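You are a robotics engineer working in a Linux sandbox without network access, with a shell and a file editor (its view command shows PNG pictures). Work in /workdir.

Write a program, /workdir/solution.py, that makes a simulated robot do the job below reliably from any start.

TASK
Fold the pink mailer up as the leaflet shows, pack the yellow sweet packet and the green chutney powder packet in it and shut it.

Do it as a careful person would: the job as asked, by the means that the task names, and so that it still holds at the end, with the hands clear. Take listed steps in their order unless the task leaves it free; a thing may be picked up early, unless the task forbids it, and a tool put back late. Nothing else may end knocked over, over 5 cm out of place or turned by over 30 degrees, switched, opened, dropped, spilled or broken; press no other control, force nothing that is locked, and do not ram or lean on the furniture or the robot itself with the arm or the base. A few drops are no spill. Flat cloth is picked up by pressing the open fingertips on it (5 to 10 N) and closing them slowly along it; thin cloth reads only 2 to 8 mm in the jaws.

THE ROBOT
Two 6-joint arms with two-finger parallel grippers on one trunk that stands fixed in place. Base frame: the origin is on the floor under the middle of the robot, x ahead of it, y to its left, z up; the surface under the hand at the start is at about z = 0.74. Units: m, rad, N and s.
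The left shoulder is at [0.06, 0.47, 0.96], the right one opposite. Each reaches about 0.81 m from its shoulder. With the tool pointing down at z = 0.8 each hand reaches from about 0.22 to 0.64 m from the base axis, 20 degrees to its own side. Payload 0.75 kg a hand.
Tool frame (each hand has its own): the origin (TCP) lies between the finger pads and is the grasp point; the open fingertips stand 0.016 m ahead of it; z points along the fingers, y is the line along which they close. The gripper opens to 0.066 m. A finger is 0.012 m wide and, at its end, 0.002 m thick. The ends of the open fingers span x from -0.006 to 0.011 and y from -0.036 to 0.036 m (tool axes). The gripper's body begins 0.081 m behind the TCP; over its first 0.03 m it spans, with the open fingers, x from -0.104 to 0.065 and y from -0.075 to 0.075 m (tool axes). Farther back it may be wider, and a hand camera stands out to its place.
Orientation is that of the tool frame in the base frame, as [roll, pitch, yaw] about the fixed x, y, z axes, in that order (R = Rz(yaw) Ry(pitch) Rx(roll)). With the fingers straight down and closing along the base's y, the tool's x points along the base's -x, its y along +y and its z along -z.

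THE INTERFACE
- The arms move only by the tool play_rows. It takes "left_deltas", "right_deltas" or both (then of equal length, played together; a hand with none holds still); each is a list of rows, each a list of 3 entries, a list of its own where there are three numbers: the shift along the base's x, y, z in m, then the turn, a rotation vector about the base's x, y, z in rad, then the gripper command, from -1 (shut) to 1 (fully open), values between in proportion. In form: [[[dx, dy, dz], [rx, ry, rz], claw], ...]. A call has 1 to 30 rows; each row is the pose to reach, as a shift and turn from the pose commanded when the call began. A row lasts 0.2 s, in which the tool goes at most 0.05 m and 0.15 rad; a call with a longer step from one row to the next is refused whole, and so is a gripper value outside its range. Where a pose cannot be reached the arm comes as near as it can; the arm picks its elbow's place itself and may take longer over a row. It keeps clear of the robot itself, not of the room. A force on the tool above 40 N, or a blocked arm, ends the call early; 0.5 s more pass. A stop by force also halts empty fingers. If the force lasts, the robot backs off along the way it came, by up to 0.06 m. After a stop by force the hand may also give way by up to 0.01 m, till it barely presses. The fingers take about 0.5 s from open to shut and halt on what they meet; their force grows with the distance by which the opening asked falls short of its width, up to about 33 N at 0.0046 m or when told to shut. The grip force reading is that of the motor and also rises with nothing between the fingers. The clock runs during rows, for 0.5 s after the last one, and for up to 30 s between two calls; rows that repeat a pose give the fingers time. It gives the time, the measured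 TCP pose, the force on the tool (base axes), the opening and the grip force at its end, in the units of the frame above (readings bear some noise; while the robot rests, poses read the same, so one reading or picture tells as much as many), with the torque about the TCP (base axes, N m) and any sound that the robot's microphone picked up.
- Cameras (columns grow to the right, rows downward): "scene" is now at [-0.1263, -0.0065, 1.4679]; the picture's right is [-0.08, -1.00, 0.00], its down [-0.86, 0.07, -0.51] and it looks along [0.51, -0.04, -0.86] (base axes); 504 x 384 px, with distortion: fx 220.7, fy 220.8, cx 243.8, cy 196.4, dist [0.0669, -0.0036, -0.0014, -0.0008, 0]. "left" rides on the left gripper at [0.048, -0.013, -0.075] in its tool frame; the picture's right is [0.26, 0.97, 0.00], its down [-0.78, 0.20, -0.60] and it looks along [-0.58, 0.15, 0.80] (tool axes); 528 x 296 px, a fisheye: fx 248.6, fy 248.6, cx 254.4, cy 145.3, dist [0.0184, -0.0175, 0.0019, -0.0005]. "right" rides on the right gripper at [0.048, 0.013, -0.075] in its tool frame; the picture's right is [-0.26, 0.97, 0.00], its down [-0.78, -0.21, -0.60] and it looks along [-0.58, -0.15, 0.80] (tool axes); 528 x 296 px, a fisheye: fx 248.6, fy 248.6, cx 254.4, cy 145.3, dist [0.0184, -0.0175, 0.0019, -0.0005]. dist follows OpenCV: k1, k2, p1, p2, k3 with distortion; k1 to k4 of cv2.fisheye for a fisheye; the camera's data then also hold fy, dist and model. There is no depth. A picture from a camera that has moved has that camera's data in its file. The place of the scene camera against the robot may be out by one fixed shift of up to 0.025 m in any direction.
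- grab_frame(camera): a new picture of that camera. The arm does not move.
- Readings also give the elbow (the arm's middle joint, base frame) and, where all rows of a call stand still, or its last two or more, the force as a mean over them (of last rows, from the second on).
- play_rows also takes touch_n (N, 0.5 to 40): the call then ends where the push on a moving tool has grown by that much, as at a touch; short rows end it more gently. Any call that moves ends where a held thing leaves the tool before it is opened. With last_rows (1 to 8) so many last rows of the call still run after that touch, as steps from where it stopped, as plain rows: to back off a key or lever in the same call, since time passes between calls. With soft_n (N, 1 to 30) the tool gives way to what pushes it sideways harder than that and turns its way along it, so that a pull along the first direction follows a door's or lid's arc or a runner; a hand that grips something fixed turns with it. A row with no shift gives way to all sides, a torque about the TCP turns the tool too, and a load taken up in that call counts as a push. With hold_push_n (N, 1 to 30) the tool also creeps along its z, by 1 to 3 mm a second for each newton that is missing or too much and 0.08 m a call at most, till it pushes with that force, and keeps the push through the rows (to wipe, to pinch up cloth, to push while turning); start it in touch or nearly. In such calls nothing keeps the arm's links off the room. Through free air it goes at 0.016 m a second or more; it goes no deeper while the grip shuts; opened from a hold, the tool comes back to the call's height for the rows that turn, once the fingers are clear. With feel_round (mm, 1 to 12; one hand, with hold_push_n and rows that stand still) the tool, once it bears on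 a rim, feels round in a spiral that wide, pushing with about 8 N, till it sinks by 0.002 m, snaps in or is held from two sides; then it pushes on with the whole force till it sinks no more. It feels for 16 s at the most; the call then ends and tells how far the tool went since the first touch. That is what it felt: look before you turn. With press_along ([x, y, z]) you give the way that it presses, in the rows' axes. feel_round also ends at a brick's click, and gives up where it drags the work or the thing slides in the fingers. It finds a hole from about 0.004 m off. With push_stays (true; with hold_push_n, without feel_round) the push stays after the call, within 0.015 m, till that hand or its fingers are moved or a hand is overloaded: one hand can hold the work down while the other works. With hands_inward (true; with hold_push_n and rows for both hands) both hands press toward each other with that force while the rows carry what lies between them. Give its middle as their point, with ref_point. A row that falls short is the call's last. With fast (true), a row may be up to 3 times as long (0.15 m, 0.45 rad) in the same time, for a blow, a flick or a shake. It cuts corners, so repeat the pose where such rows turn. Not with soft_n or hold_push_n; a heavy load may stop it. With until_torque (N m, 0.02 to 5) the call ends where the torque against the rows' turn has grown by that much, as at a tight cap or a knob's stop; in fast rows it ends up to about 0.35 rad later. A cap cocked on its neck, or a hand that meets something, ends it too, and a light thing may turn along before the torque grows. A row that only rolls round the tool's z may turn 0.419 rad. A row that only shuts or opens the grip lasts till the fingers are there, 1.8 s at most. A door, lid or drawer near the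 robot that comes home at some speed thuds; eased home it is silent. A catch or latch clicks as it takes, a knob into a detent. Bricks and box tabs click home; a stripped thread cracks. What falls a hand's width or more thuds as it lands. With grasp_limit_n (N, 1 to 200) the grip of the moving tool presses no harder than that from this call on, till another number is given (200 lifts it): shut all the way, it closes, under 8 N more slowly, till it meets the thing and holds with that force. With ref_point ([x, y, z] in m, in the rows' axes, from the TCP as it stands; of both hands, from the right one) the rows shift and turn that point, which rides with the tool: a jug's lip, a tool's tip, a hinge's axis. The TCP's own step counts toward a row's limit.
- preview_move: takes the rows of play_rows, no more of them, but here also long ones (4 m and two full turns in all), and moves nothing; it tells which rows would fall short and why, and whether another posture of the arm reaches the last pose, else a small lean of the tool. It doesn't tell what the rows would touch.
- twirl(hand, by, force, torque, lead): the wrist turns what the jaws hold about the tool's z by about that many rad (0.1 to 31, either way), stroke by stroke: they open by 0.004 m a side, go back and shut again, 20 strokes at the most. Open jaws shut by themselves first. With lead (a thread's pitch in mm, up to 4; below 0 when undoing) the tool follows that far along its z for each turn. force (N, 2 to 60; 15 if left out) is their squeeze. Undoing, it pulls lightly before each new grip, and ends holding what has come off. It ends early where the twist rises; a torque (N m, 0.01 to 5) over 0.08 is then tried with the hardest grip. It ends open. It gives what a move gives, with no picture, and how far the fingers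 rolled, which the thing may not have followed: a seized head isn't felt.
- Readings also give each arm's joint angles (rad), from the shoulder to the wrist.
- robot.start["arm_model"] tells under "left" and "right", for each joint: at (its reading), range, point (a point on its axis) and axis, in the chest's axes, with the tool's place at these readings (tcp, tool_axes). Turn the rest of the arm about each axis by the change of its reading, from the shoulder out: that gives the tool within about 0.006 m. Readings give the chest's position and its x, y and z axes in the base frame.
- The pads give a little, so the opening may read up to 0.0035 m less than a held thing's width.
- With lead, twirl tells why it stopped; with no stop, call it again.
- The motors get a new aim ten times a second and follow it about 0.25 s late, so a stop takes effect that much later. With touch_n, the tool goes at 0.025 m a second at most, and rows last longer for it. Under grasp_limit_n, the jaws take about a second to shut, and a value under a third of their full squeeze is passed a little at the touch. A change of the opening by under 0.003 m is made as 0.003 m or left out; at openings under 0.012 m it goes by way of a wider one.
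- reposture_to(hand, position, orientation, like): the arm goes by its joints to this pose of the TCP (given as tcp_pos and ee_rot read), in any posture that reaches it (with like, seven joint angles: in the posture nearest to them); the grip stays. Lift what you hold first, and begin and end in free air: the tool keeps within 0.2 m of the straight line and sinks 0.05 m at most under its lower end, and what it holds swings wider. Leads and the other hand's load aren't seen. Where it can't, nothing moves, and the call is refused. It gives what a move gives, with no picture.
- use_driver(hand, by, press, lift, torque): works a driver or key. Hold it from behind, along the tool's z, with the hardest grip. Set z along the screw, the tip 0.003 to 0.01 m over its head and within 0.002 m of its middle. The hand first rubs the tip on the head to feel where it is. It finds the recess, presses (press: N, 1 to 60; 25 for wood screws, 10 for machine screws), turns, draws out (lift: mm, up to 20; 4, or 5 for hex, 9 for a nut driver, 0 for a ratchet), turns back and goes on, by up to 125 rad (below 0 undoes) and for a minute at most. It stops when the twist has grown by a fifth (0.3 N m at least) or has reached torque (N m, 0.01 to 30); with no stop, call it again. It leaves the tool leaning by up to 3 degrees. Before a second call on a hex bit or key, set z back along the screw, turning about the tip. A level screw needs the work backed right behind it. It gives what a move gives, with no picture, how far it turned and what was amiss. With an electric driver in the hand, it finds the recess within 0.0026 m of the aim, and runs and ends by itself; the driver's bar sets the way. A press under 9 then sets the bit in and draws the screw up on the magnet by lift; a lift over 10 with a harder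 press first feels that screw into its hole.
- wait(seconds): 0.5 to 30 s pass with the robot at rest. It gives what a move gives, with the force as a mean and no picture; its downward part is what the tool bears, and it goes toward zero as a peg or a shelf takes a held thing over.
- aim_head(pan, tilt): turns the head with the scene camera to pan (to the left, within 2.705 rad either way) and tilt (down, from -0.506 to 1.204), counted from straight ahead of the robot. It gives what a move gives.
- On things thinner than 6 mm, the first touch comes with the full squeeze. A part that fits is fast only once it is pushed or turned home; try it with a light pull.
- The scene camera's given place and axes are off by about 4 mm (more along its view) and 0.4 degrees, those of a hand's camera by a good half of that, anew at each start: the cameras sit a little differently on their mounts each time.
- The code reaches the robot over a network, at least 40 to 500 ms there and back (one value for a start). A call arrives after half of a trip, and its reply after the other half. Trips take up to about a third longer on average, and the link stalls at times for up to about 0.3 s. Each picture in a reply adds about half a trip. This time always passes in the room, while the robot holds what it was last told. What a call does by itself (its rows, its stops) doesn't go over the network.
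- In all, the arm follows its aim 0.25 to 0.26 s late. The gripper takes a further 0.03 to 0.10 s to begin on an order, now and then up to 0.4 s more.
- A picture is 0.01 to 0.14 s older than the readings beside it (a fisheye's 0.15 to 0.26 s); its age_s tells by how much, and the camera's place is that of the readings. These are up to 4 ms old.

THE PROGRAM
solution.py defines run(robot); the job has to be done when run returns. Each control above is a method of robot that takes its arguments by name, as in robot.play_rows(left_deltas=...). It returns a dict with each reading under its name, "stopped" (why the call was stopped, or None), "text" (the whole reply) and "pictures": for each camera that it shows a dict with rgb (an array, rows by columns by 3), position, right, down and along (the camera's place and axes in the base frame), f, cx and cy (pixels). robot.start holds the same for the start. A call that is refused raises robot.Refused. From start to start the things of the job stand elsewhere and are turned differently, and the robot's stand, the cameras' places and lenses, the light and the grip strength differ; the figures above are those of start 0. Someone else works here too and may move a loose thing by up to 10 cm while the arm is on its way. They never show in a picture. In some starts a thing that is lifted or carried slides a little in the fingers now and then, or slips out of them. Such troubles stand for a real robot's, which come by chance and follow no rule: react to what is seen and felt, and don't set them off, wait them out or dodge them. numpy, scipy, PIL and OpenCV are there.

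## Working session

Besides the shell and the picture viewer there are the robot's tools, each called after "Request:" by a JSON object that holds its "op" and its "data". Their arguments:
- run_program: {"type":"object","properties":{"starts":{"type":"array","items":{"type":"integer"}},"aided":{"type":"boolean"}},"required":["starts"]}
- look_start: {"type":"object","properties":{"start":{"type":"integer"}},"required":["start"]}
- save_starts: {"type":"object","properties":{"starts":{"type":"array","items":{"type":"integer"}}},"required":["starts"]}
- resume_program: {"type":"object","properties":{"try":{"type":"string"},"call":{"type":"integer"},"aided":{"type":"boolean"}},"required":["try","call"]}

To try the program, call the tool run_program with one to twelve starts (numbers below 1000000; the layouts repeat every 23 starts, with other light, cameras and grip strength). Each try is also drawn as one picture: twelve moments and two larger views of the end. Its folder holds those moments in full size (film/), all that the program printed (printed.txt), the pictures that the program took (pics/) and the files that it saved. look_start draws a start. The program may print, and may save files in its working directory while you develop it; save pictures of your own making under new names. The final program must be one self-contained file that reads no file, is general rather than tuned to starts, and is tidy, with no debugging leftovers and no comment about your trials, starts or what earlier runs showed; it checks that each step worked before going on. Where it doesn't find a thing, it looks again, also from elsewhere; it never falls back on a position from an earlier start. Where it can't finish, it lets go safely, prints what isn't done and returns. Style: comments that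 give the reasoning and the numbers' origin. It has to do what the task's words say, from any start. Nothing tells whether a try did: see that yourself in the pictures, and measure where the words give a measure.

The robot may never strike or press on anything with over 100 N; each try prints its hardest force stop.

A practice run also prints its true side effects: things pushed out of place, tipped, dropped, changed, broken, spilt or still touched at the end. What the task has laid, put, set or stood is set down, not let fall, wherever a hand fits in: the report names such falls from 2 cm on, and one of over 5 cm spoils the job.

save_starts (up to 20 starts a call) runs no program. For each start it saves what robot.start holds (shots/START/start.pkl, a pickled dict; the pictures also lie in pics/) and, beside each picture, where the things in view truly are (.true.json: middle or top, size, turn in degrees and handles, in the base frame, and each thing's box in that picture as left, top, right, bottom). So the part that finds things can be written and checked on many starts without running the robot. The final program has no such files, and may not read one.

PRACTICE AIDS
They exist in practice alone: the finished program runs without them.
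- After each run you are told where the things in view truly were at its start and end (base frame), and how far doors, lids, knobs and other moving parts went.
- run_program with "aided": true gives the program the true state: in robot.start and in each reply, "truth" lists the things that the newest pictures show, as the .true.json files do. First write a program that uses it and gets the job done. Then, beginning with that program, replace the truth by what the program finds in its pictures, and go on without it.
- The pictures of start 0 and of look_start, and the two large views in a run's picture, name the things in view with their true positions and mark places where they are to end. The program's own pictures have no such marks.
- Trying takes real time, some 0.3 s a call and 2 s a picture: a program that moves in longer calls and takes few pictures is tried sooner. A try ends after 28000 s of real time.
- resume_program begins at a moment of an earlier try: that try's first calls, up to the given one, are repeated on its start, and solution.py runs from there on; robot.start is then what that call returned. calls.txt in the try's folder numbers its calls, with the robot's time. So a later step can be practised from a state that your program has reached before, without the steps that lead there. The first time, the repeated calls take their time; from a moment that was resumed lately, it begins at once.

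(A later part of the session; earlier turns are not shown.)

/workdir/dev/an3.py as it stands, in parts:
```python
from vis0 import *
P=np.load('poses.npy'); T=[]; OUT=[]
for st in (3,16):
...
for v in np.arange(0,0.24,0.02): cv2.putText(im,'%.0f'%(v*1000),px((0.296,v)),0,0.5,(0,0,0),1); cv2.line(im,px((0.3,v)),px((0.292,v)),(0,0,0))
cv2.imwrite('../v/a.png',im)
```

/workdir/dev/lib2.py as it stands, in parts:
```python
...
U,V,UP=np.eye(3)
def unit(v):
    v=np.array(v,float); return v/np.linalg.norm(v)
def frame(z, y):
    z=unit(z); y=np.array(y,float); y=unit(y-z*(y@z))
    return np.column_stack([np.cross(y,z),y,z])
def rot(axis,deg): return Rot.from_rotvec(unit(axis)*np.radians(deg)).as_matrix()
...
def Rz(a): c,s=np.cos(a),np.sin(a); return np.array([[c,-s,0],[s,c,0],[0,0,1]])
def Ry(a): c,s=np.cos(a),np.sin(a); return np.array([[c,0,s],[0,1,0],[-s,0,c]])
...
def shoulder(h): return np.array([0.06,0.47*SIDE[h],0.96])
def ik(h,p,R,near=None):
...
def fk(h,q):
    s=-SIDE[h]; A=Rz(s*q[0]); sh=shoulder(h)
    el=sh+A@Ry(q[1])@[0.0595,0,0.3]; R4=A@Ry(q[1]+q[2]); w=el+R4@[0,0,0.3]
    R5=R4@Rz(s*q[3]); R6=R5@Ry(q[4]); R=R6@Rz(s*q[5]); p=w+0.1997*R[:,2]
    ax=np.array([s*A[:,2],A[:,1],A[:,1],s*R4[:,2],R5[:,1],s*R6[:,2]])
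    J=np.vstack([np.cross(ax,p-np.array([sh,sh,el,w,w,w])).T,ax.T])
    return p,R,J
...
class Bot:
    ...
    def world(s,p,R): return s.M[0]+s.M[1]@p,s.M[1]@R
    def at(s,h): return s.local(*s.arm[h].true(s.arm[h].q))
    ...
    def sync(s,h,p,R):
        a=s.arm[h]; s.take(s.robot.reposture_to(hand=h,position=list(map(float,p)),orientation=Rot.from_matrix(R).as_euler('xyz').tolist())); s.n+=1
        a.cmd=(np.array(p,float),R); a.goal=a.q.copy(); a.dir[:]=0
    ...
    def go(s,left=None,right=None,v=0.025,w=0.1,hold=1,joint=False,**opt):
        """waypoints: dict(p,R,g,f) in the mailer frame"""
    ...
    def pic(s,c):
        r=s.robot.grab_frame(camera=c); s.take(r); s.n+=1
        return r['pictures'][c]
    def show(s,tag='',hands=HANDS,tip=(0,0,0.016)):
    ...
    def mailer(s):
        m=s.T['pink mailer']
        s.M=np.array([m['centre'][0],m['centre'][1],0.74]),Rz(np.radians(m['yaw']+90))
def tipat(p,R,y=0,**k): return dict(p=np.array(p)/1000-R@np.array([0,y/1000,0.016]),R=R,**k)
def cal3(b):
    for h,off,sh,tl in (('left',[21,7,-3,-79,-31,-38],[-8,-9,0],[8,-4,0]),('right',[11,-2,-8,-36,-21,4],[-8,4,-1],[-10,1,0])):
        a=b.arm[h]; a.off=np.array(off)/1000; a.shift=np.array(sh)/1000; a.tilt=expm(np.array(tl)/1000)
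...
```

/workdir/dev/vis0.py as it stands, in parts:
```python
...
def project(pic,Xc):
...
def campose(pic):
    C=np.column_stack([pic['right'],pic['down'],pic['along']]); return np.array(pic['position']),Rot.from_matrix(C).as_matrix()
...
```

Request:
{"op": "resume_program", "data": {"try": "012_start3", "call": 65, "aided": true}}

```text
start 3: the program ran to its end; ended at 333 s after 23 calls; force stops 0; side effects: sweet box is still touched; picture: runs/013_start3/film.png
truly, at the start (base frame, m): pink mailer middle [0.334, -0.015, 0.741], turned -90.0 degrees; yellow sweet packet middle [0.421, 0.314, 0.751], turned 158.0 degrees; pink mailer inside top [0.338, -0.015, 0.743], turned -90.0 degrees; green chutney powder packet middle [0.551, -0.204, 0.749], turned -39.0 degrees; pink mailer left wall top middle [0.334, 0.143, 0.741], turned to 0.0 degrees (shut 90.0, open 0.0); pink mailer left inner wall middle [0.334, 0.177, 0.741], turned to 0.0 degrees (shut 90.0, open 0.0); pink mailer left back ear middle [0.421, 0.098, 0.741], turned to 0.0 degrees (shut 90.0, open 0.0); pink mailer left outer wall middle [0.334, 0.108, 0.741], turned to -0.0 degrees (shut 90.0, open 0.0); pink mailer left lid wing middle [0.509, 0.088, 0.741], turned to 0.0 degrees (shut 90.0, open 0.0); pink mailer left front ear middle [0.248, 0.098, 0.741], turned to -0.0 degrees (shut 90.0, open 0.0); pink mailer back wall middle [0.423, -0.015, 0.741], turned to -0.0 degrees (shut 90.0, open 0.0); pink mailer lid middle [0.509, -0.015, 0.741], turned to -0.0 degrees (shut 90.0, open 0.0); pink mailer front wall middle [0.247, -0.015, 0.741], turned to 0.0 degrees (shut 90.0, open 0.0); pink mailer tuck flap middle [0.592, -0.015, 0.741], turned to -0.0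 degrees (shut 90.0, open 0.0); pink mailer right back ear middle [0.421, -0.127, 0.741], turned to 0.0 degrees (shut 90.0, open 0.0); pink mailer right outer wall middle [0.334, -0.137, 0.741], turned to -0.0 degrees (shut 90.0, open 0.0)
truly, at the end (base frame, m): pink mailer middle [0.337, -0.016, 0.741], turned -90.0 degrees; yellow sweet packet middle [0.421, 0.314, 0.751], turned 158.0 degrees; pink mailer inside top [0.341, -0.016, 0.743], turned -90.0 degrees; green chutney powder packet middle [0.551, -0.204, 0.749], turned -39.0 degrees; pink mailer left outer wall middle [0.336, 0.107, 0.742], turned to 0.0 degrees (shut 90.0, open 0.0); pink mailer right wall top middle [0.338, -0.115, 0.807], turned to 13.1 degrees (shut 90.0, open 0.0); pink mailer right outer wall middle [0.338, -0.111, 0.773], turned to 82.0 degrees (shut 90.0, open 0.0); pink mailer right inner wall middle [0.338, -0.11, 0.841], turned to 3.2 degrees (shut 90.0, open 0.0); pink mailer left wall top middle [0.336, 0.142, 0.742], turned to -0.0 degrees (shut 90.0, open 0.0); pink mailer left back ear middle [0.423, 0.097, 0.742], turned to 0.0 degrees (shut 90.0, open 0.0); pink mailer left front ear middle [0.249, 0.096, 0.742], turned to 0.0 degrees (shut 90.0, open 0.0); pink mailer left inner wall middle [0.335, 0.176, 0.742], turned to -0.0 degrees (shut 90.0, open 0.0); pink mailer right front ear middle [0.251, -0.129, 0.742], turned to 0.0 degrees (shut 90.0, open 0.0); pink mailer right back ear middle [0.425, -0.128, 0.742], turned to 0.0 degrees (shut 90.0, open 0.0); pink mailer back wall middle [0.425, -0.015, 0.741], turned to -0.0 degrees (shut 90.0, open 0.0); pink mailer front wall middle [0.249, -0.017, 0.742], turned to 0.0 degrees (shut 90.0, open 0.0)
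truly, parts that move: pink mailer left wall top turns from 90 (shut) to 0 (open) degrees: 0 at the start, 0 to 0 on the way, -0 at the end; pink mailer left inner wall turns from 90 (shut) to 0 (open) degrees: 0 at the start, 0 to 0 on the way, -0 at the end; pink mailer left back ear turns from 90 (shut) to 0 (open) degrees: 0 at the start, 0 to 0 on the way, 0 at the end; pink mailer left outer wall turns from 90 (shut) to 0 (open) degrees: -0 at the start, -0 to -0 on the way, 0 at the end; pink mailer left lid wing turns from 90 (shut) to 0 (open) degrees: 0 at the start, 0 to 0 on the way, 0 at the end; pink mailer left front ear turns from 90 (shut) to 0 (open) degrees: -0 at the start, -0 to -0 on the way, 0 at the end; pink mailer back wall turns from 90 (shut) to 0 (open) degrees: -0 at the start, -0 to -0 on the way, -0 at the end; pink mailer lid turns from 90 (shut) to 0 (open) degrees: -0 at the start, -0 to -0 on the way, -0 at the end
50 67.5 148.6
130 129.1 151.7
50 70.1 154.9
130 130.2 158.1
50 72.1 161.2
130 129.6 164.4
50 73.2 167.6
130 129.6 170.8
50 75.6 179.5
130 130.1 182.7
50 76.6 211.4
130 130.3 214.5
50 76.8 248.3
     M [0.337, -0.016, 0.741] -90.0 0 riw=3 row=77 rwt=13
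138 138.0 282.2
50 82.0 306.1
138 136.9 309.5
50 82.0 333.4
```

```bash
cd /workdir
cat > dev/e5.py <<'E'
def run(robot):
    b=Bot(robot); cal3(b); b.mailer(); D=frame([0,0,-1],[0,1,0]); out=[]
    RR=frame([0,0.8,-0.6],[1,0,0])
    if RR[2,0]>0: RR=RR@Rz(np.pi)
    b.sync('right',*b.world(np.array([0,-0.10,0.17]),RR)); b.go(right=dict(p=[0,-0.10,0.17],R=RR))
    b.sync('left',*b.world(np.array([0,0.06,0.11]),D))
    for a,g in ((0,0.066),(0,0),(-90,0),(-180,0),(-180,0.066)):
        b.go(left=dict(p=[0,0.06,0.11],R=rot(UP,a)@D,g=g),hold=4,w=0.14); p=b.pic('right'); out.append((p,b.at('left'),b.at('right'),b.r))
    pickle.dump(out,open('grip.pkl','wb'))
E
./mk lib2 e5
```

```text
(no output)
```

Request:
{"op": "run_program", "data": {"starts": [3], "aided": true}}

```text
start 3: the program ran to its end; ended at 18 s after 13 calls; force stops 0; side effects: none; picture: runs/014_start3/film.png
truly, at the start (base frame, m): pink mailer middle [0.334, -0.015, 0.741], turned -90.0 degrees; yellow sweet packet middle [0.421, 0.314, 0.751], turned 158.0 degrees; pink mailer inside top [0.338, -0.015, 0.743], turned -90.0 degrees; green chutney powder packet middle [0.551, -0.204, 0.749], turned -39.0 degrees; pink mailer left wall top middle [0.334, 0.143, 0.741], turned to 0.0 degrees (shut 90.0, open 0.0); pink mailer left inner wall middle [0.334, 0.177, 0.741], turned to 0.0 degrees (shut 90.0, open 0.0); pink mailer left back ear middle [0.421, 0.098, 0.741], turned to 0.0 degrees (shut 90.0, open 0.0); pink mailer left outer wall middle [0.334, 0.108, 0.741], turned to -0.0 degrees (shut 90.0, open 0.0); pink mailer left lid wing middle [0.509, 0.088, 0.741], turned to 0.0 degrees (shut 90.0, open 0.0); pink mailer left front ear middle [0.248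, 0.098, 0.741], turned to -0.0 degrees (shut 90.0, open 0.0); pink mailer back wall middle [0.423, -0.015, 0.741], turned to -0.0 degrees (shut 90.0, open 0.0); pink mailer lid middle [0.509, -0.015, 0.741], turned to -0.0 degrees (shut 90.0, open 0.0); pink mailer front wall middle [0.247, -0.015, 0.741], turned to 0.0 degrees (shut 90.0, open 0.0); pink mailer tuck flap middle [0.592, -0.015, 0.741], turned to -0.0 degrees (shut 90.0, open 0.0); pink mailer right back ear middle [0.421, -0.127, 0.741], turned to 0.0 degrees (shut 90.0, open 0.0); pink mailer right outer wall middle [0.334, -0.137, 0.741], turned to -0.0 degrees (shut 90.0, open 0.0)
truly, at the end (base frame, m): pink mailer middle [0.334, -0.015, 0.741], turned -90.0 degrees; yellow sweet packet middle [0.421, 0.314, 0.751], turned 158.0 degrees; pink mailer inside top [0.338, -0.015, 0.743], turned -90.0 degrees; green chutney powder packet middle [0.551, -0.204, 0.749], turned -39.0 degrees; pink mailer left outer wall middle [0.334, 0.108, 0.741], turned to -0.0 degrees (shut 90.0, open 0.0); pink mailer left wall top middle [0.334, 0.143, 0.741], turned to 0.0 degrees (shut 90.0, open 0.0); pink mailer left front ear middle [0.248, 0.098, 0.741], turned to -0.0 degrees (shut 90.0, open 0.0); pink mailer left back ear middle [0.421, 0.098, 0.741], turned to 0.0 degrees (shut 90.0, open 0.0); pink mailer front wall middle [0.247, -0.015, 0.741], turned to 0.0 degrees (shut 90.0, open 0.0); pink mailer back wall middle [0.423, -0.015, 0.741], turned to -0.0 degrees (shut 90.0, open 0.0); pink mailer left inner wall middle [0.334, 0.177, 0.741], turned to 0.0 degrees (shut 90.0, open 0.0); pink mailer right outer wall middle [0.334, -0.137, 0.741], turned to -0.0 degrees (shut 90.0, open 0.0); pink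 mailer right wall top middle [0.334, -0.172, 0.741], turned to 0.0 degrees (shut 90.0, open 0.0); pink mailer right back ear middle [0.421, -0.127, 0.741], turned to 0.0 degrees (shut 90.0, open 0.0); pink mailer right inner wall middle [0.334, -0.206, 0.741], turned to 0.0 degrees (shut 90.0, open 0.0); pink mailer right front ear middle [0.248, -0.127, 0.741], turned to -0.0 degrees (shut 90.0, open 0.0)
truly, parts that move: pink mailer left wall top turns from 90 (shut) to 0 (open) degrees: 0 at the start, 0 to 0 on the way, 0 at the end; pink mailer left inner wall turns from 90 (shut) to 0 (open) degrees: 0 at the start, 0 to 0 on the way, 0 at the end; pink mailer left back ear turns from 90 (shut) to 0 (open) degrees: 0 at the start, 0 to 0 on the way, 0 at the end; pink mailer left outer wall turns from 90 (shut) to 0 (open) degrees: -0 at the start, -0 to -0 on the way, -0 at the end; pink mailer left lid wing turns from 90 (shut) to 0 (open) degrees: 0 at the start, 0 to 0 on the way, 0 at the end; pink mailer left front ear turns from 90 (shut) to 0 (open) degrees: -0 at the start, -0 to -0 on the way, -0 at the end; pink mailer back wall turns from 90 (shut) to 0 (open) degrees: -0 at the start, -0 to -0 on the way, -0 at the end; pink mailer lid turns from 90 (shut) to 0 (open) degrees: -0 at the start, -0 to -0 on the way, -0 at the end
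```

```bash
cd /workdir/dev; cat > an6.py <<'E'
from vis0 import *
L=pickle.load(open('../runs/014_start3/grip.pkl','rb')); T=[]
for pic,(pl,Rl),(pr,Rr),r in [L[i] for i in (0,2,4)]:
    c,C=campose(pic); p0=np.array(r['right_tcp_pos']); R0=Rot.from_euler('xyz',r['right_ee_rot']).as_matrix()
    c=pr+Rr@R0.T@(c-p0); C=Rr@R0.T@C
    ax=np.argmax(abs(Rl[0,:2])); A,Z=np.meshgrid(np.arange(-0.125,0.125,0.0005),np.arange(-0.24,0.04,0.0005))
    X=pl+A.ravel()[:,None]*Rl[:,ax]+Z.ravel()[:,None]*Rl[:,2]
    uv=project(pic,(X-c)@C).astype(np.float32); im=cv2.remap(pic['rgb'][...,::-1],uv[:,0].reshape(A.shape),uv[:,1].reshape(A.shape),cv2.INTER_CUBIC)
    im=(255*(im/255.)**0.55).astype(np.uint8)
    for a in range(-120,121,20): cv2.line(im,(250+2*a,0),(250+2*a,8),(0,255,255)); cv2.putText(im,str(a),(238+2*a,20),0,0.33,(0,255,255))
    for z in range(-220,21,20):
        cv2.putText(im,str(z),(0,484+2*z),0,0.33,(0,255,255))
        for a in range(-120,121,20): cv2.circle(im,(250+2*a,480+2*z),1,(0,255,255),-1)
    cv2.putText(im,'xy'[ax],(230,40),0,0.7,(0,0,255),2); T.append(im); print(Rl.T@(c-pl))
cv2.imwrite('../v/a.png',np.hstack(T))
E
python3 an6.py
```

```text
[ 0.012  -0.2504 -0.0752]
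[-0.2512 -0.0123 -0.0741]
[-0.0109  0.2517 -0.0741]
```

View /workdir/v/a.png

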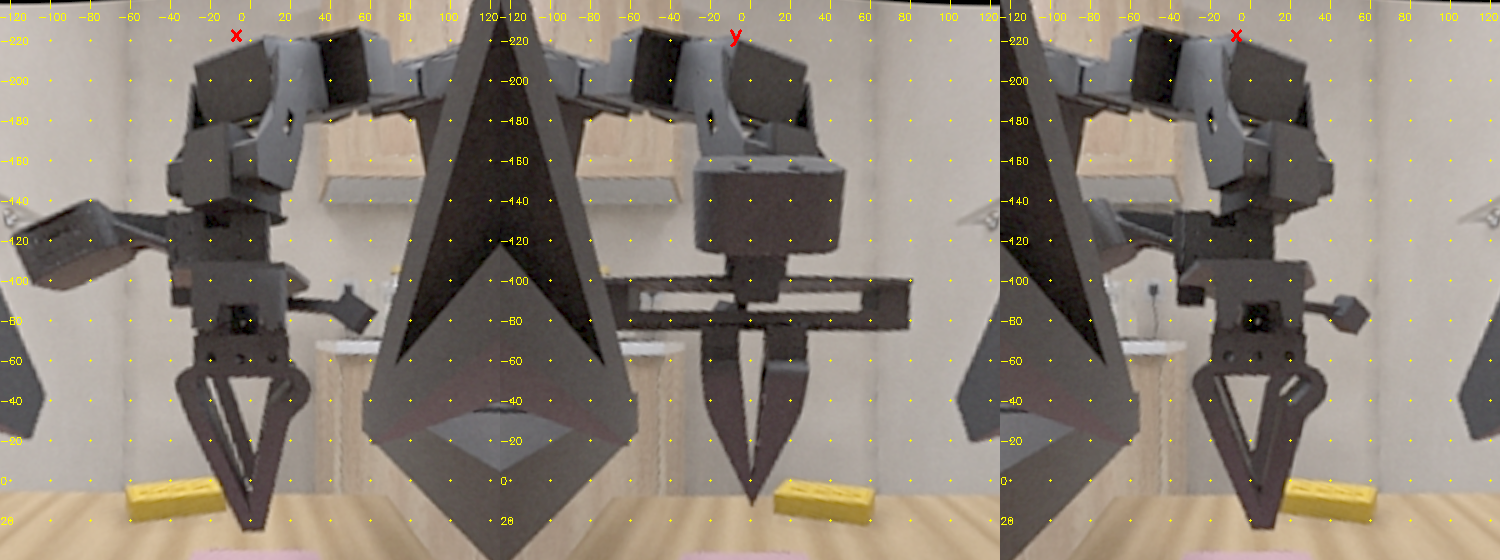

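```bash
cd /workdir
cd dev; cat > an7.py <<'E'
from vis0 import *
T=[]; P=np.load('poses.npy')
for s in range(23):
    st=pickle.load(open(f'../shots/{s}/start.pkl','rb')); pic=st['pictures']['scene']; c,C=campose(pic)
    X,Y=np.meshgrid(np.arange(0.85,0.1,-0.0036),np.arange(0.56,-0.56,-0.0036),indexing='ij')
    uv=project(pic,(np.c_[X.ravel(),Y.ravel(),np.full(X.size,0.74)]-c)@C).astype(np.float32)
    im=cv2.remap(pic['rgb'][...,::-1],uv[:,0].reshape(X.shape),uv[:,1].reshape(X.shape),cv2.INTER_LINEAR)
    im=(255*(im/255.)**0.75).astype(np.uint8)
    f=lambda x,y:(int((0.56-y)/0.0036),int((0.85-x)/0.0036))
    cv2.drawMarker(im,f(0.33,0),(255,0,0),0,8); cv2.putText(im,f'{s} {P[s][0]:.2f} {P[s][1]:.2f} {P[s][2]:.0f}',(3,200),0,0.5,(0,255,255),1); T.append(im)
T+= [T[0]*0]*2
cv2.imwrite('../v/a.png',np.vstack([np.hstack(T[i:i+5]) for i in range(0,25,5)])); print(P[:3])
E
python3 an7.py
```

```text
[[ 0.2638  0.0072  0.264 ]
 [ 0.34    0.0268  0.3829]
 [ 0.318   0.0071 -0.5556]]
```

View /workdir/v/a.png

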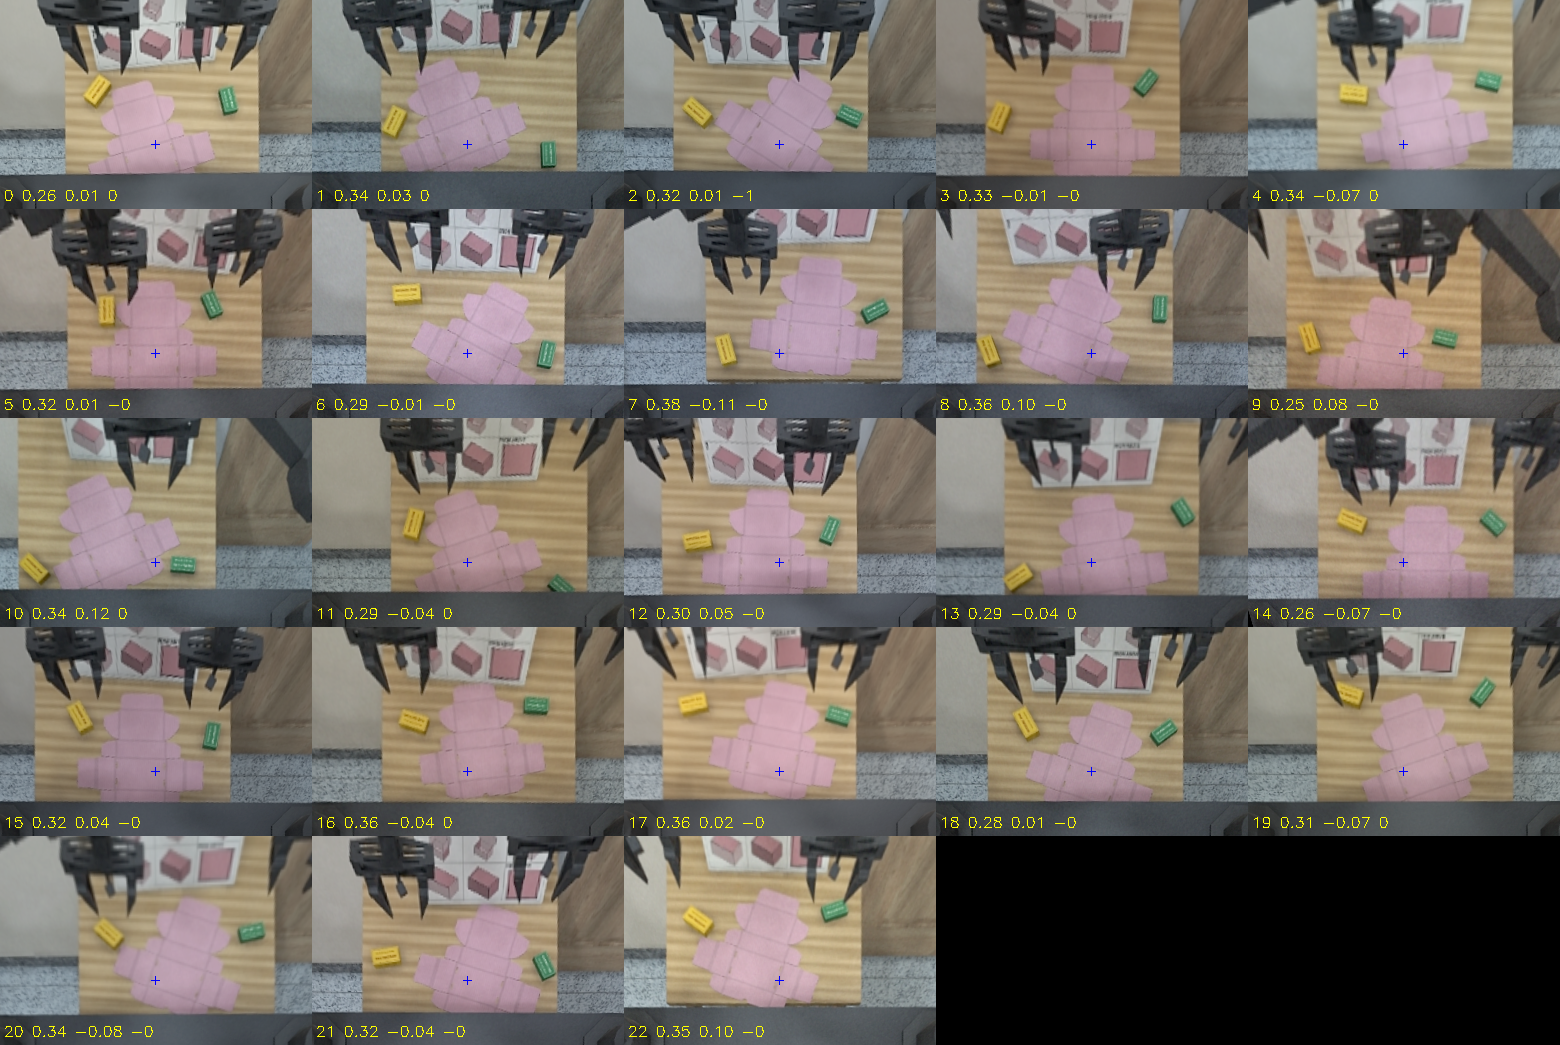

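```bash
cd /workdir
cd dev; cat > geo.py <<'E'
import numpy as np, cv2
from scipy.spatial import ConvexHull
from lib2 import *
def rect(u0,u1,v0,v1): return [(u0,v0),(u1,v0),(u1,v1),(u0,v1)]
PAN={'base':(None,None,None,rect(-56.5,56.5,-90.8,90.8)),
 'fw':('base',(-56.5,0),(-1,0),rect(-118.5,-56.5,-87.4,87.4)),'bw':('base',(56.5,0),(1,0),rect(56.5,119.7,-87.4,87.4)),
 'l':('bw',(119.7,0),(1,0),rect(119.7,229,-79.5,79.5)),'tf':('l',(229,0),(1,0),[(229,-75),(267,-74.5),(279,-69),(285.5,-57),(285.5,57),(279,69),(267,74.5),(229,75)])}
for k,s in (('l',1),('r',-1)):
    m=lambda P:[(u,v*s) for u,v in P]
    PAN[k+'fe']=('fw',(0,87.4*s),(0,s),m([(-59.5,87.4),(-117.5,87.4),(-117.5,112),(-102.5,137.5),(-61,137.5)]))
    PAN[k+'be']=('bw',(0,87.4*s),(0,s),m([(59.5,87.4),(117.5,87.4),(117,112),(102,137.5),(61,137.5)]))
    PAN[k+'ow']=('base',(0,90.8*s),(0,s),m(rect(-58,58,90.8,153.8))); PAN[k+'wt']=(k+'ow',(0,153.8*s),(0,s),m(rect(-56,56,153.8,160.6)))
    PAN[k+'iw']=(k+'wt',(0,160.6*s),(0,s),m([(-53.8,160.6),(53.8,160.6),(52.3,220.3),(39,223),(-39,223),(-52.3,220.3)]))
    PAN[k+'lw']=('l',(0,79.5*s),(0,s),m([(121.5,79.5),(127,98),(137,112),(150,123.5),(167,131),(185,133.5),(203,132.5),(222,79.5)]))
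def card(A):
    T={}; out={}
    for k,(par,h,d,P) in PAN.items():
        if par is None: T[k]=(np.eye(3),np.zeros(3))
        else:
            R=rot(np.cross([*d,0],UP),A.get(k,0)); h3=np.array([*h,1.3]); R0,t0=T[par]; T[k]=(R0@R,R0@(h3-R@h3)+t0)
        out[k]=np.c_[np.array(P),np.full(len(P),1.3)]@T[k][0].T+T[k][1]
    return out
def dense(P,step=4):
    c=P.mean(0); Q=[]
    for a,b in zip(P,np.roll(P,-1,0)):
        n=int(np.linalg.norm(b-a)/step*1.5)+1; e=a+(b-a)*np.arange(n)[:,None]/n; m=int(np.linalg.norm(e-c,axis=1).max()/step)+1
        Q.append((e[None]+(c-e)[None]*(np.arange(m)/m)[:,None,None]).reshape(-1,3))
    return np.vstack(Q)
def box(x,y,z): return np.array([[a,b,c] for a in x for b in y for c in z],float)
def hand(h,g):
    H={}
    for s,n in ((1,'f+'),(-1,'f-')):
        H[n]=np.array([[x*sx+1,s*(g/2+y),z] for z,x,ys in ((16,6,(0,2)),(-25,20,(4,20)),(-45,29,(6,24)),(-55,26,(7,25)),(-81,22,(7,25))) for y in ys for sx in (1,-1)])
    H['rail']=box((-25,20),(-75,75),(-105,-81)); y=-13*SIDE[h]; H['cam']=box((20,64),(y-10,y+10),(-97,-74))
    H['mot']=box((-40,22),(-25,25),(-165,-105)); H['d405']=np.array([[x,y,z] for x,z in ((-104,-97),(-66,-112),(-114,-122),(-78,-139),(-40,-134),(-40,-118)) for y in (-24,24)],float)
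    H['wr']=box((-35,35),(-35,35),(-228,-165)); return H
def solids(h,p,R,g,M):
    S={k:P@R.T+p*1000 for k,P in hand(h,g*1000).items()}
    pw,Rw=M[0]+M[1]@p,M[1]@R; q=ik(h,pw,Rw); A=Rz(-SIDE[h]*q[0]); R4=A@Ry(q[1]+q[2]); el=shoulder(h)+A@Ry(q[1])@[0.0595,0,0.3]
    S['arm']=((box((-25,25),(-30,30),(0,300))/1000@R4.T+el)-M[0])@M[1]*1000
    return S,q
def sd(P,Q):
    E=ConvexHull(P).equations; return (Q@E[:,:3].T+E[:,3]).max(1).min()
def edges(P):
    Q=[]
    for t in ConvexHull(P).simplices:
        for i in range(3): Q.append(P[t[i]]+(P[t[i-1]]-P[t[i]])*np.linspace(0,1,12)[:,None])
    return np.vstack(Q)
def check(A,poses,M,lim=8,tag=''):
    """poses: hand -> (p,R,g)"""
    C={k:dense(P) for k,P in card(A).items()}; S={}; out=tag
    for h,(p,R,g) in poses.items():
        S[h],q=solids(h,p,R,g,M); d=np.linalg.norm(M[0]+M[1]@(p-0.1997*R[:,2])-shoulder(h))
        out+=f' | {h[0].upper()} d{d*1000:.0f} q{np.round(q,1).tolist()}'.replace(', ',',')
        for k,P in S[h].items():
            for n,Q in C.items():
                s=sd(P,Q)-1.3
                if s<lim: out+=f' {k}/{n}:{s:.0f}'
            if P[:,2].min()<lim: out+=f' {k}/tab:{P[:,2].min():.0f}'
            W=edges(P)/1000@M[1].T+M[0]; s=np.maximum(W[:,0]-0.18,W[:,2]-0.833).min()*1000
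            if s<20 and k!='arm': out+=f' {k}/PLAT:{s:.0f}'
    if len(S)==2:
        best=min((min(sd(P,edges(Q)),sd(Q,edges(P))),k,n) for k,P in S['left'].items() for n,Q in S['right'].items()); out+=f' | LR {best[1]}/{best[2]}:{best[0]:.0f}'
    print(out)
def draw(A,poses,M,views=((180,30),(270,15)),size=330,sc=0.62,c0=(0,0,95),tag=''):
    F=[]
    def tri(P,col,n=3):
        if n==0 or np.linalg.norm(P-np.roll(P,1,0),axis=1).max()<25: F.append((P,col)); return
        m=(P+np.roll(P,-1,0))/2
        for t in ([P[0],m[0],m[2]],[P[1],m[1],m[0]],[P[2],m[2],m[1]],m): tri(np.array(t),col,n-1)
    for i,(k,P) in enumerate(card(A).items()):
        for a,b in zip(P,np.roll(P,-1,0)): tri(np.array([a,b,P.mean(0)]),np.array([200,150,255])-[0,0,0] if i%2 else np.array([220,170,250]))
    for h,(p,R,g) in poses.items():
        for k,P in solids(h,p,R,g,M)[0].items():
            for t in ConvexHull(P).simplices: tri(P[t],np.array([230,150,90] if h=='left' else [110,200,110])*(0.7 if k in('cam','d405') else 1),2)
    P=np.array([f[0] for f in F]); col=np.array([f[1] for f in F]); n=np.cross(P[:,1]-P[:,0],P[:,2]-P[:,0]); n/=np.linalg.norm(n,axis=1)[:,None]+1e-9
    col=col*(0.5+0.5*abs(n@unit([0.5,0.3,0.8])))[:,None]; T=[]
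    for az,el in views:
        az,el=np.radians([az,el]); e=np.array([np.cos(az)*np.cos(el),np.sin(az)*np.cos(el),np.sin(el)]); r=np.array([-np.sin(az),np.cos(az),0]); u=np.cross(e,r)
        im=np.full((size,size,3),255,np.uint8); X=np.stack([(P-c0)@r,-(P-c0)@u],2)*sc+size/2
        for i in np.argsort((P@e).mean(1)): cv2.fillConvexPoly(im,np.round(X[i]*8).astype(np.int32),col[i].tolist(),shift=3)
        cv2.putText(im,tag,(3,14),0,0.45,(0,0,0),1); T.append(im)
    return np.vstack(T)
def MM(x,y=0,yaw=0): return np.array([x,y,0.74]),Rz(np.radians(yaw))
def P3(t,g=0): return t['p'],t['R'],t.get('g',g)
E
cat > p1.py <<'E'
from geo import *
D=frame([0,0,-1],[0,1,0])
def radial(t): return np.array([np.cos(np.radians(t)),0,np.sin(np.radians(t))])
def fork(t,r,v,pitch,g,s=-1):
    e=radial(t); n=radial(t+90); z=-s*V*np.cos(np.radians(pitch))-e*np.sin(np.radians(pitch))
    R=frame(z,n*s)
    return dict(p=(np.array([56.5,s*v,1.3])+r*e+n*(g/2-1.3))/1000-0.016*R[:,2],R=R,g=g/1000)
T=[]
for x in (0.26,0.38):
  M=MM(x); hold=tipat([25,60,2.6],frame([0.15,-0.6,-0.8],[0,1,0]),g=0)
  for t,r,v,pt,g in ((25,125,115,0,66),(32,110,70,10,66),(55,80,70,20,66),(70,55,70,30,30),(90,52,75,32,3),(120,52,75,40,3),(138,52,75,42,3)):
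    f=fork(t,r,v,pt,g); ps={'right':P3(f)}
    if t<=90: ps['left']=P3(hold)
    check({'bw':t},ps,M,tag=f'{x} {t}')
    if x>0.3 and t in (25,55,90,138): T.append(draw({'bw':t},ps,M,tag=str(t)))
cv2.imwrite('../v/a.png',np.hstack(T))
E
python3 p1.py
```

```text
0.26 25 | R d406 q[0.4,0.9,1.9,1.9,1.4,1.5] f+/rlw:-0 rail/tab:4 | L d345 q[1.0,0.6,2.1,2.2,0.3,-1.3] f+/base:-2 f+/tab:0 f-/base:-1 f-/tab:1 | LR rail/f-:128
0.26 32 | R d426 q[0.5,0.9,1.8,1.8,1.3,1.5] f+/l:-0 f+/rlw:1 | L d345 q[1.0,0.6,2.1,2.2,0.3,-1.3] f+/base:-2 f+/tab:0 f-/base:-1 f-/tab:1 | LR rail/f-:95
0.26 55 | R d382 q[0.6,0.7,2.0,1.8,1.2,1.1] f+/l:-0 f+/rlw:1 cam/rlw:7 | L d345 q[1.0,0.6,2.1,2.2,0.3,-1.3] f+/base:-2 f+/tab:0 f-/base:-1 f-/tab:1 | LR rail/f-:91
0.26 70 | R d373 q[0.6,0.6,2.0,1.7,0.9,0.9] f+/bw:-0 f+/l:0 f+/rbe:1 f+/rlw:1 rail/rlw:7 cam/rlw:-11 | L d345 q[1.0,0.6,2.1,2.2,0.3,-1.3] f+/base:-2 f+/tab:0 f-/base:-1 f-/tab:1 d405/llw:-13 | LR rail/f-:110
0.26 90 | R d337 q[0.7,0.6,2.2,2.0,0.8,0.5] f+/bw:-0 f+/l:1 f+/rbe:1 f+/rlw:1 f-/bw:0 f-/l:1 f-/rbe:1 f-/rlw:1 cam/rlw:1 | L d345 q[1.0,0.6,2.1,2.2,0.3,-1.3] f+/base:-2 f+/tab:0 f-/base:-1 f-/tab:1 mot/llw:8 d405/llw:-12 | LR rail/f-:117
0.26 120 | R d286 q[1.0,0.5,2.4,2.9,0.7,-0.6] f+/bw:-0 f+/l:1 f+/rbe:1 f+/rlw:1 f-/bw:0 f-/l:1 f-/rbe:1 f-/rlw:1 rail/rlw:2 rail/PLAT:-1 cam/rlw:1
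0.26 138 | R d274 q[1.1,0.6,2.4,-3.0,1.0,-1.0] f+/bw:-0 f+/l:1 f+/rbe:1 f+/rlw:1 f-/bw:0 f-/l:1 f-/rbe:1 f-/rlw:1 f-/PLAT:19 rail/rlw:-1 rail/PLAT:-24 cam/rlw:1 cam/PLAT:19 mot/PLAT:-1 wr/PLAT:-8
0.38 25 | R d515 q[0.3,1.1,1.3,1.8,1.4,1.9] f+/rlw:-0 rail/tab:4 | L d424 q[0.7,0.7,1.8,1.3,0.4,-0.6] f+/base:-2 f+/tab:0 f-/base:-1 f-/tab:1 | LR rail/f-:128
0.38 32 | R d532 q[0.4,1.1,1.2,1.6,1.3,1.9] f+/l:-0 f+/rlw:1 | L d424 q[0.7,0.7,1.8,1.3,0.4,-0.6] f+/base:-2 f+/tab:0 f-/base:-1 f-/tab:1 | LR rail/f-:95
0.38 55 | R d487 q[0.4,0.9,1.5,1.5,1.2,1.5] f+/l:-0 f+/rlw:1 cam/rlw:7 | L d424 q[0.7,0.7,1.8,1.3,0.4,-0.6] f+/base:-2 f+/tab:0 f-/base:-1 f-/tab:1 | LR rail/f-:91
0.38 70 | R d474 q[0.5,0.8,1.5,1.4,1.0,1.3] f+/bw:-0 f+/l:0 f+/rbe:1 f+/rlw:1 rail/rlw:7 cam/rlw:-11 | L d424 q[0.7,0.7,1.8,1.3,0.4,-0.6] f+/base:-2 f+/tab:0 f-/base:-1 f-/tab:1 d405/llw:-13 | LR rail/f-:110
0.38 90 | R d435 q[0.5,0.7,1.7,1.6,0.8,0.8] f+/bw:-0 f+/l:1 f+/rbe:1 f+/rlw:1 f-/bw:0 f-/l:1 f-/rbe:1 f-/rlw:1 cam/rlw:1 | L d424 q[0.7,0.7,1.8,1.3,0.4,-0.6] f+/base:-2 f+/tab:0 f-/base:-1 f-/tab:1 mot/llw:8 d405/llw:-12 | LR rail/f-:117
0.38 120 | R d367 q[0.7,0.6,2.0,2.3,0.6,-0.2] f+/bw:-0 f+/l:1 f+/rbe:1 f+/rlw:1 f-/bw:0 f-/l:1 f-/rbe:1 f-/rlw:1 rail/rlw:2 cam/rlw:1
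0.38 138 | R d340 q[0.8,0.7,2.1,2.9,0.8,-0.9] f+/bw:-0 f+/l:1 f+/rbe:1 f+/rlw:1 f-/bw:0 f-/l:1 f-/rbe:1 f-/rlw:1 rail/rlw:-1 cam/rlw:1
```

View /workdir/v/a.png

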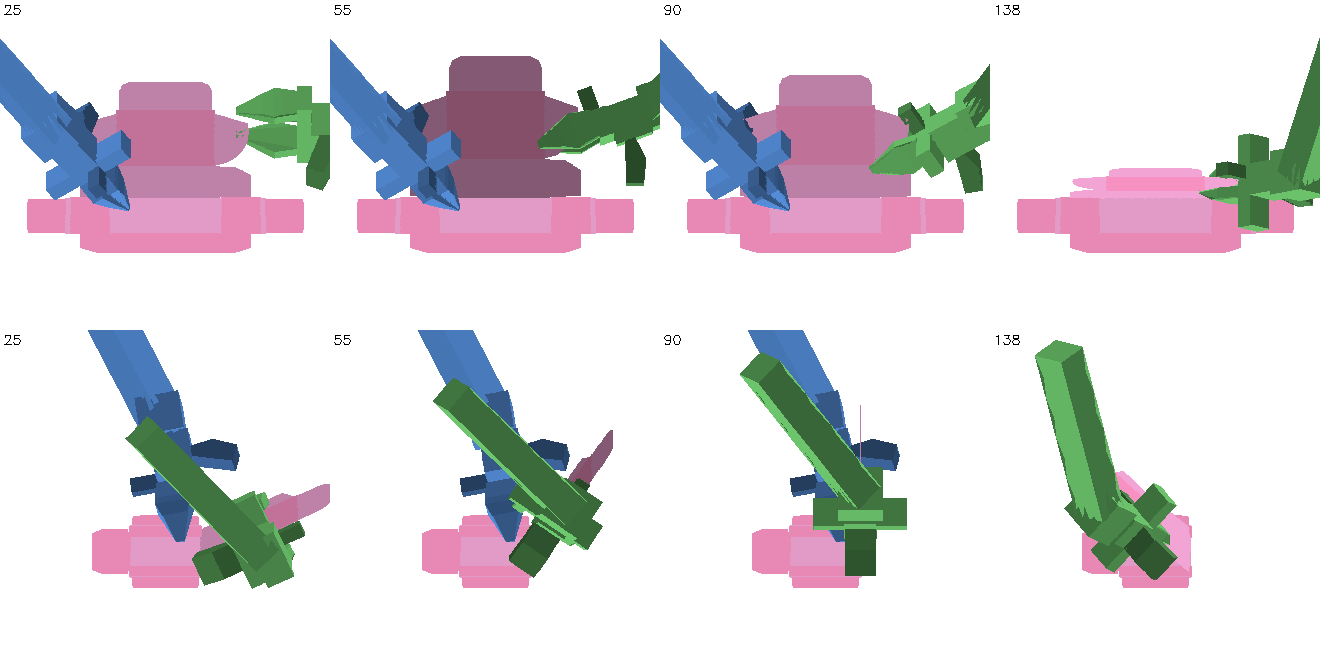

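```bash
cd /workdir/dev; cat > an8.py <<'E'
from lib2 import *
import glob
L=[]
for f in sorted(glob.glob('../runs/01[0-4]*/log.pkl')): L+=pickle.load(open(f,'rb'))
X=[];Y=[];G=[]
for h,n,goal,qc,q,d,w in L:
    if abs(qc-q).max()>0.3: continue
    J=fk(h,q)[2]; X.append(qc-q); Y.append(-J.T@w); G.append(J[2])
X,Y,G=map(np.array,(X,Y,G)); print(len(X))
for j in range(6):
    A=np.c_[X[:,j],G[:,j],np.ones(len(X))]; 
    ok=np.ones(len(X),bool)
    for _ in range(4):
        c=np.linalg.lstsq(A[ok],Y[ok,j],rcond=None)[0]; r=A@c-Y[:,j]; ok=abs(r)<2.5*r[ok].std()
    print(j,c,r[ok].std(),Y[:,j].std(),ok.sum())
E
python3 an8.py
```

```text
61
0 [27.2867  0.      0.1432] 0.2778905106251476 0.355322368472069 59
1 [51.6754  0.7051  0.9489] 0.5190268027810939 1.613427802331889 57
2 [108.8463  -2.115    0.0359] 0.481465306273684 1.0289147201479092 59
3 [10.4467 -7.3554  0.3379] 0.1860821570135896 0.2068711780224623 61
4 [-1.0502  6.4665 -0.2007] 0.4673332737738666 0.5477382923256205 59
5 [1.2108 0.     0.0074] 0.02800592112623919 0.036089544310363736 58
```

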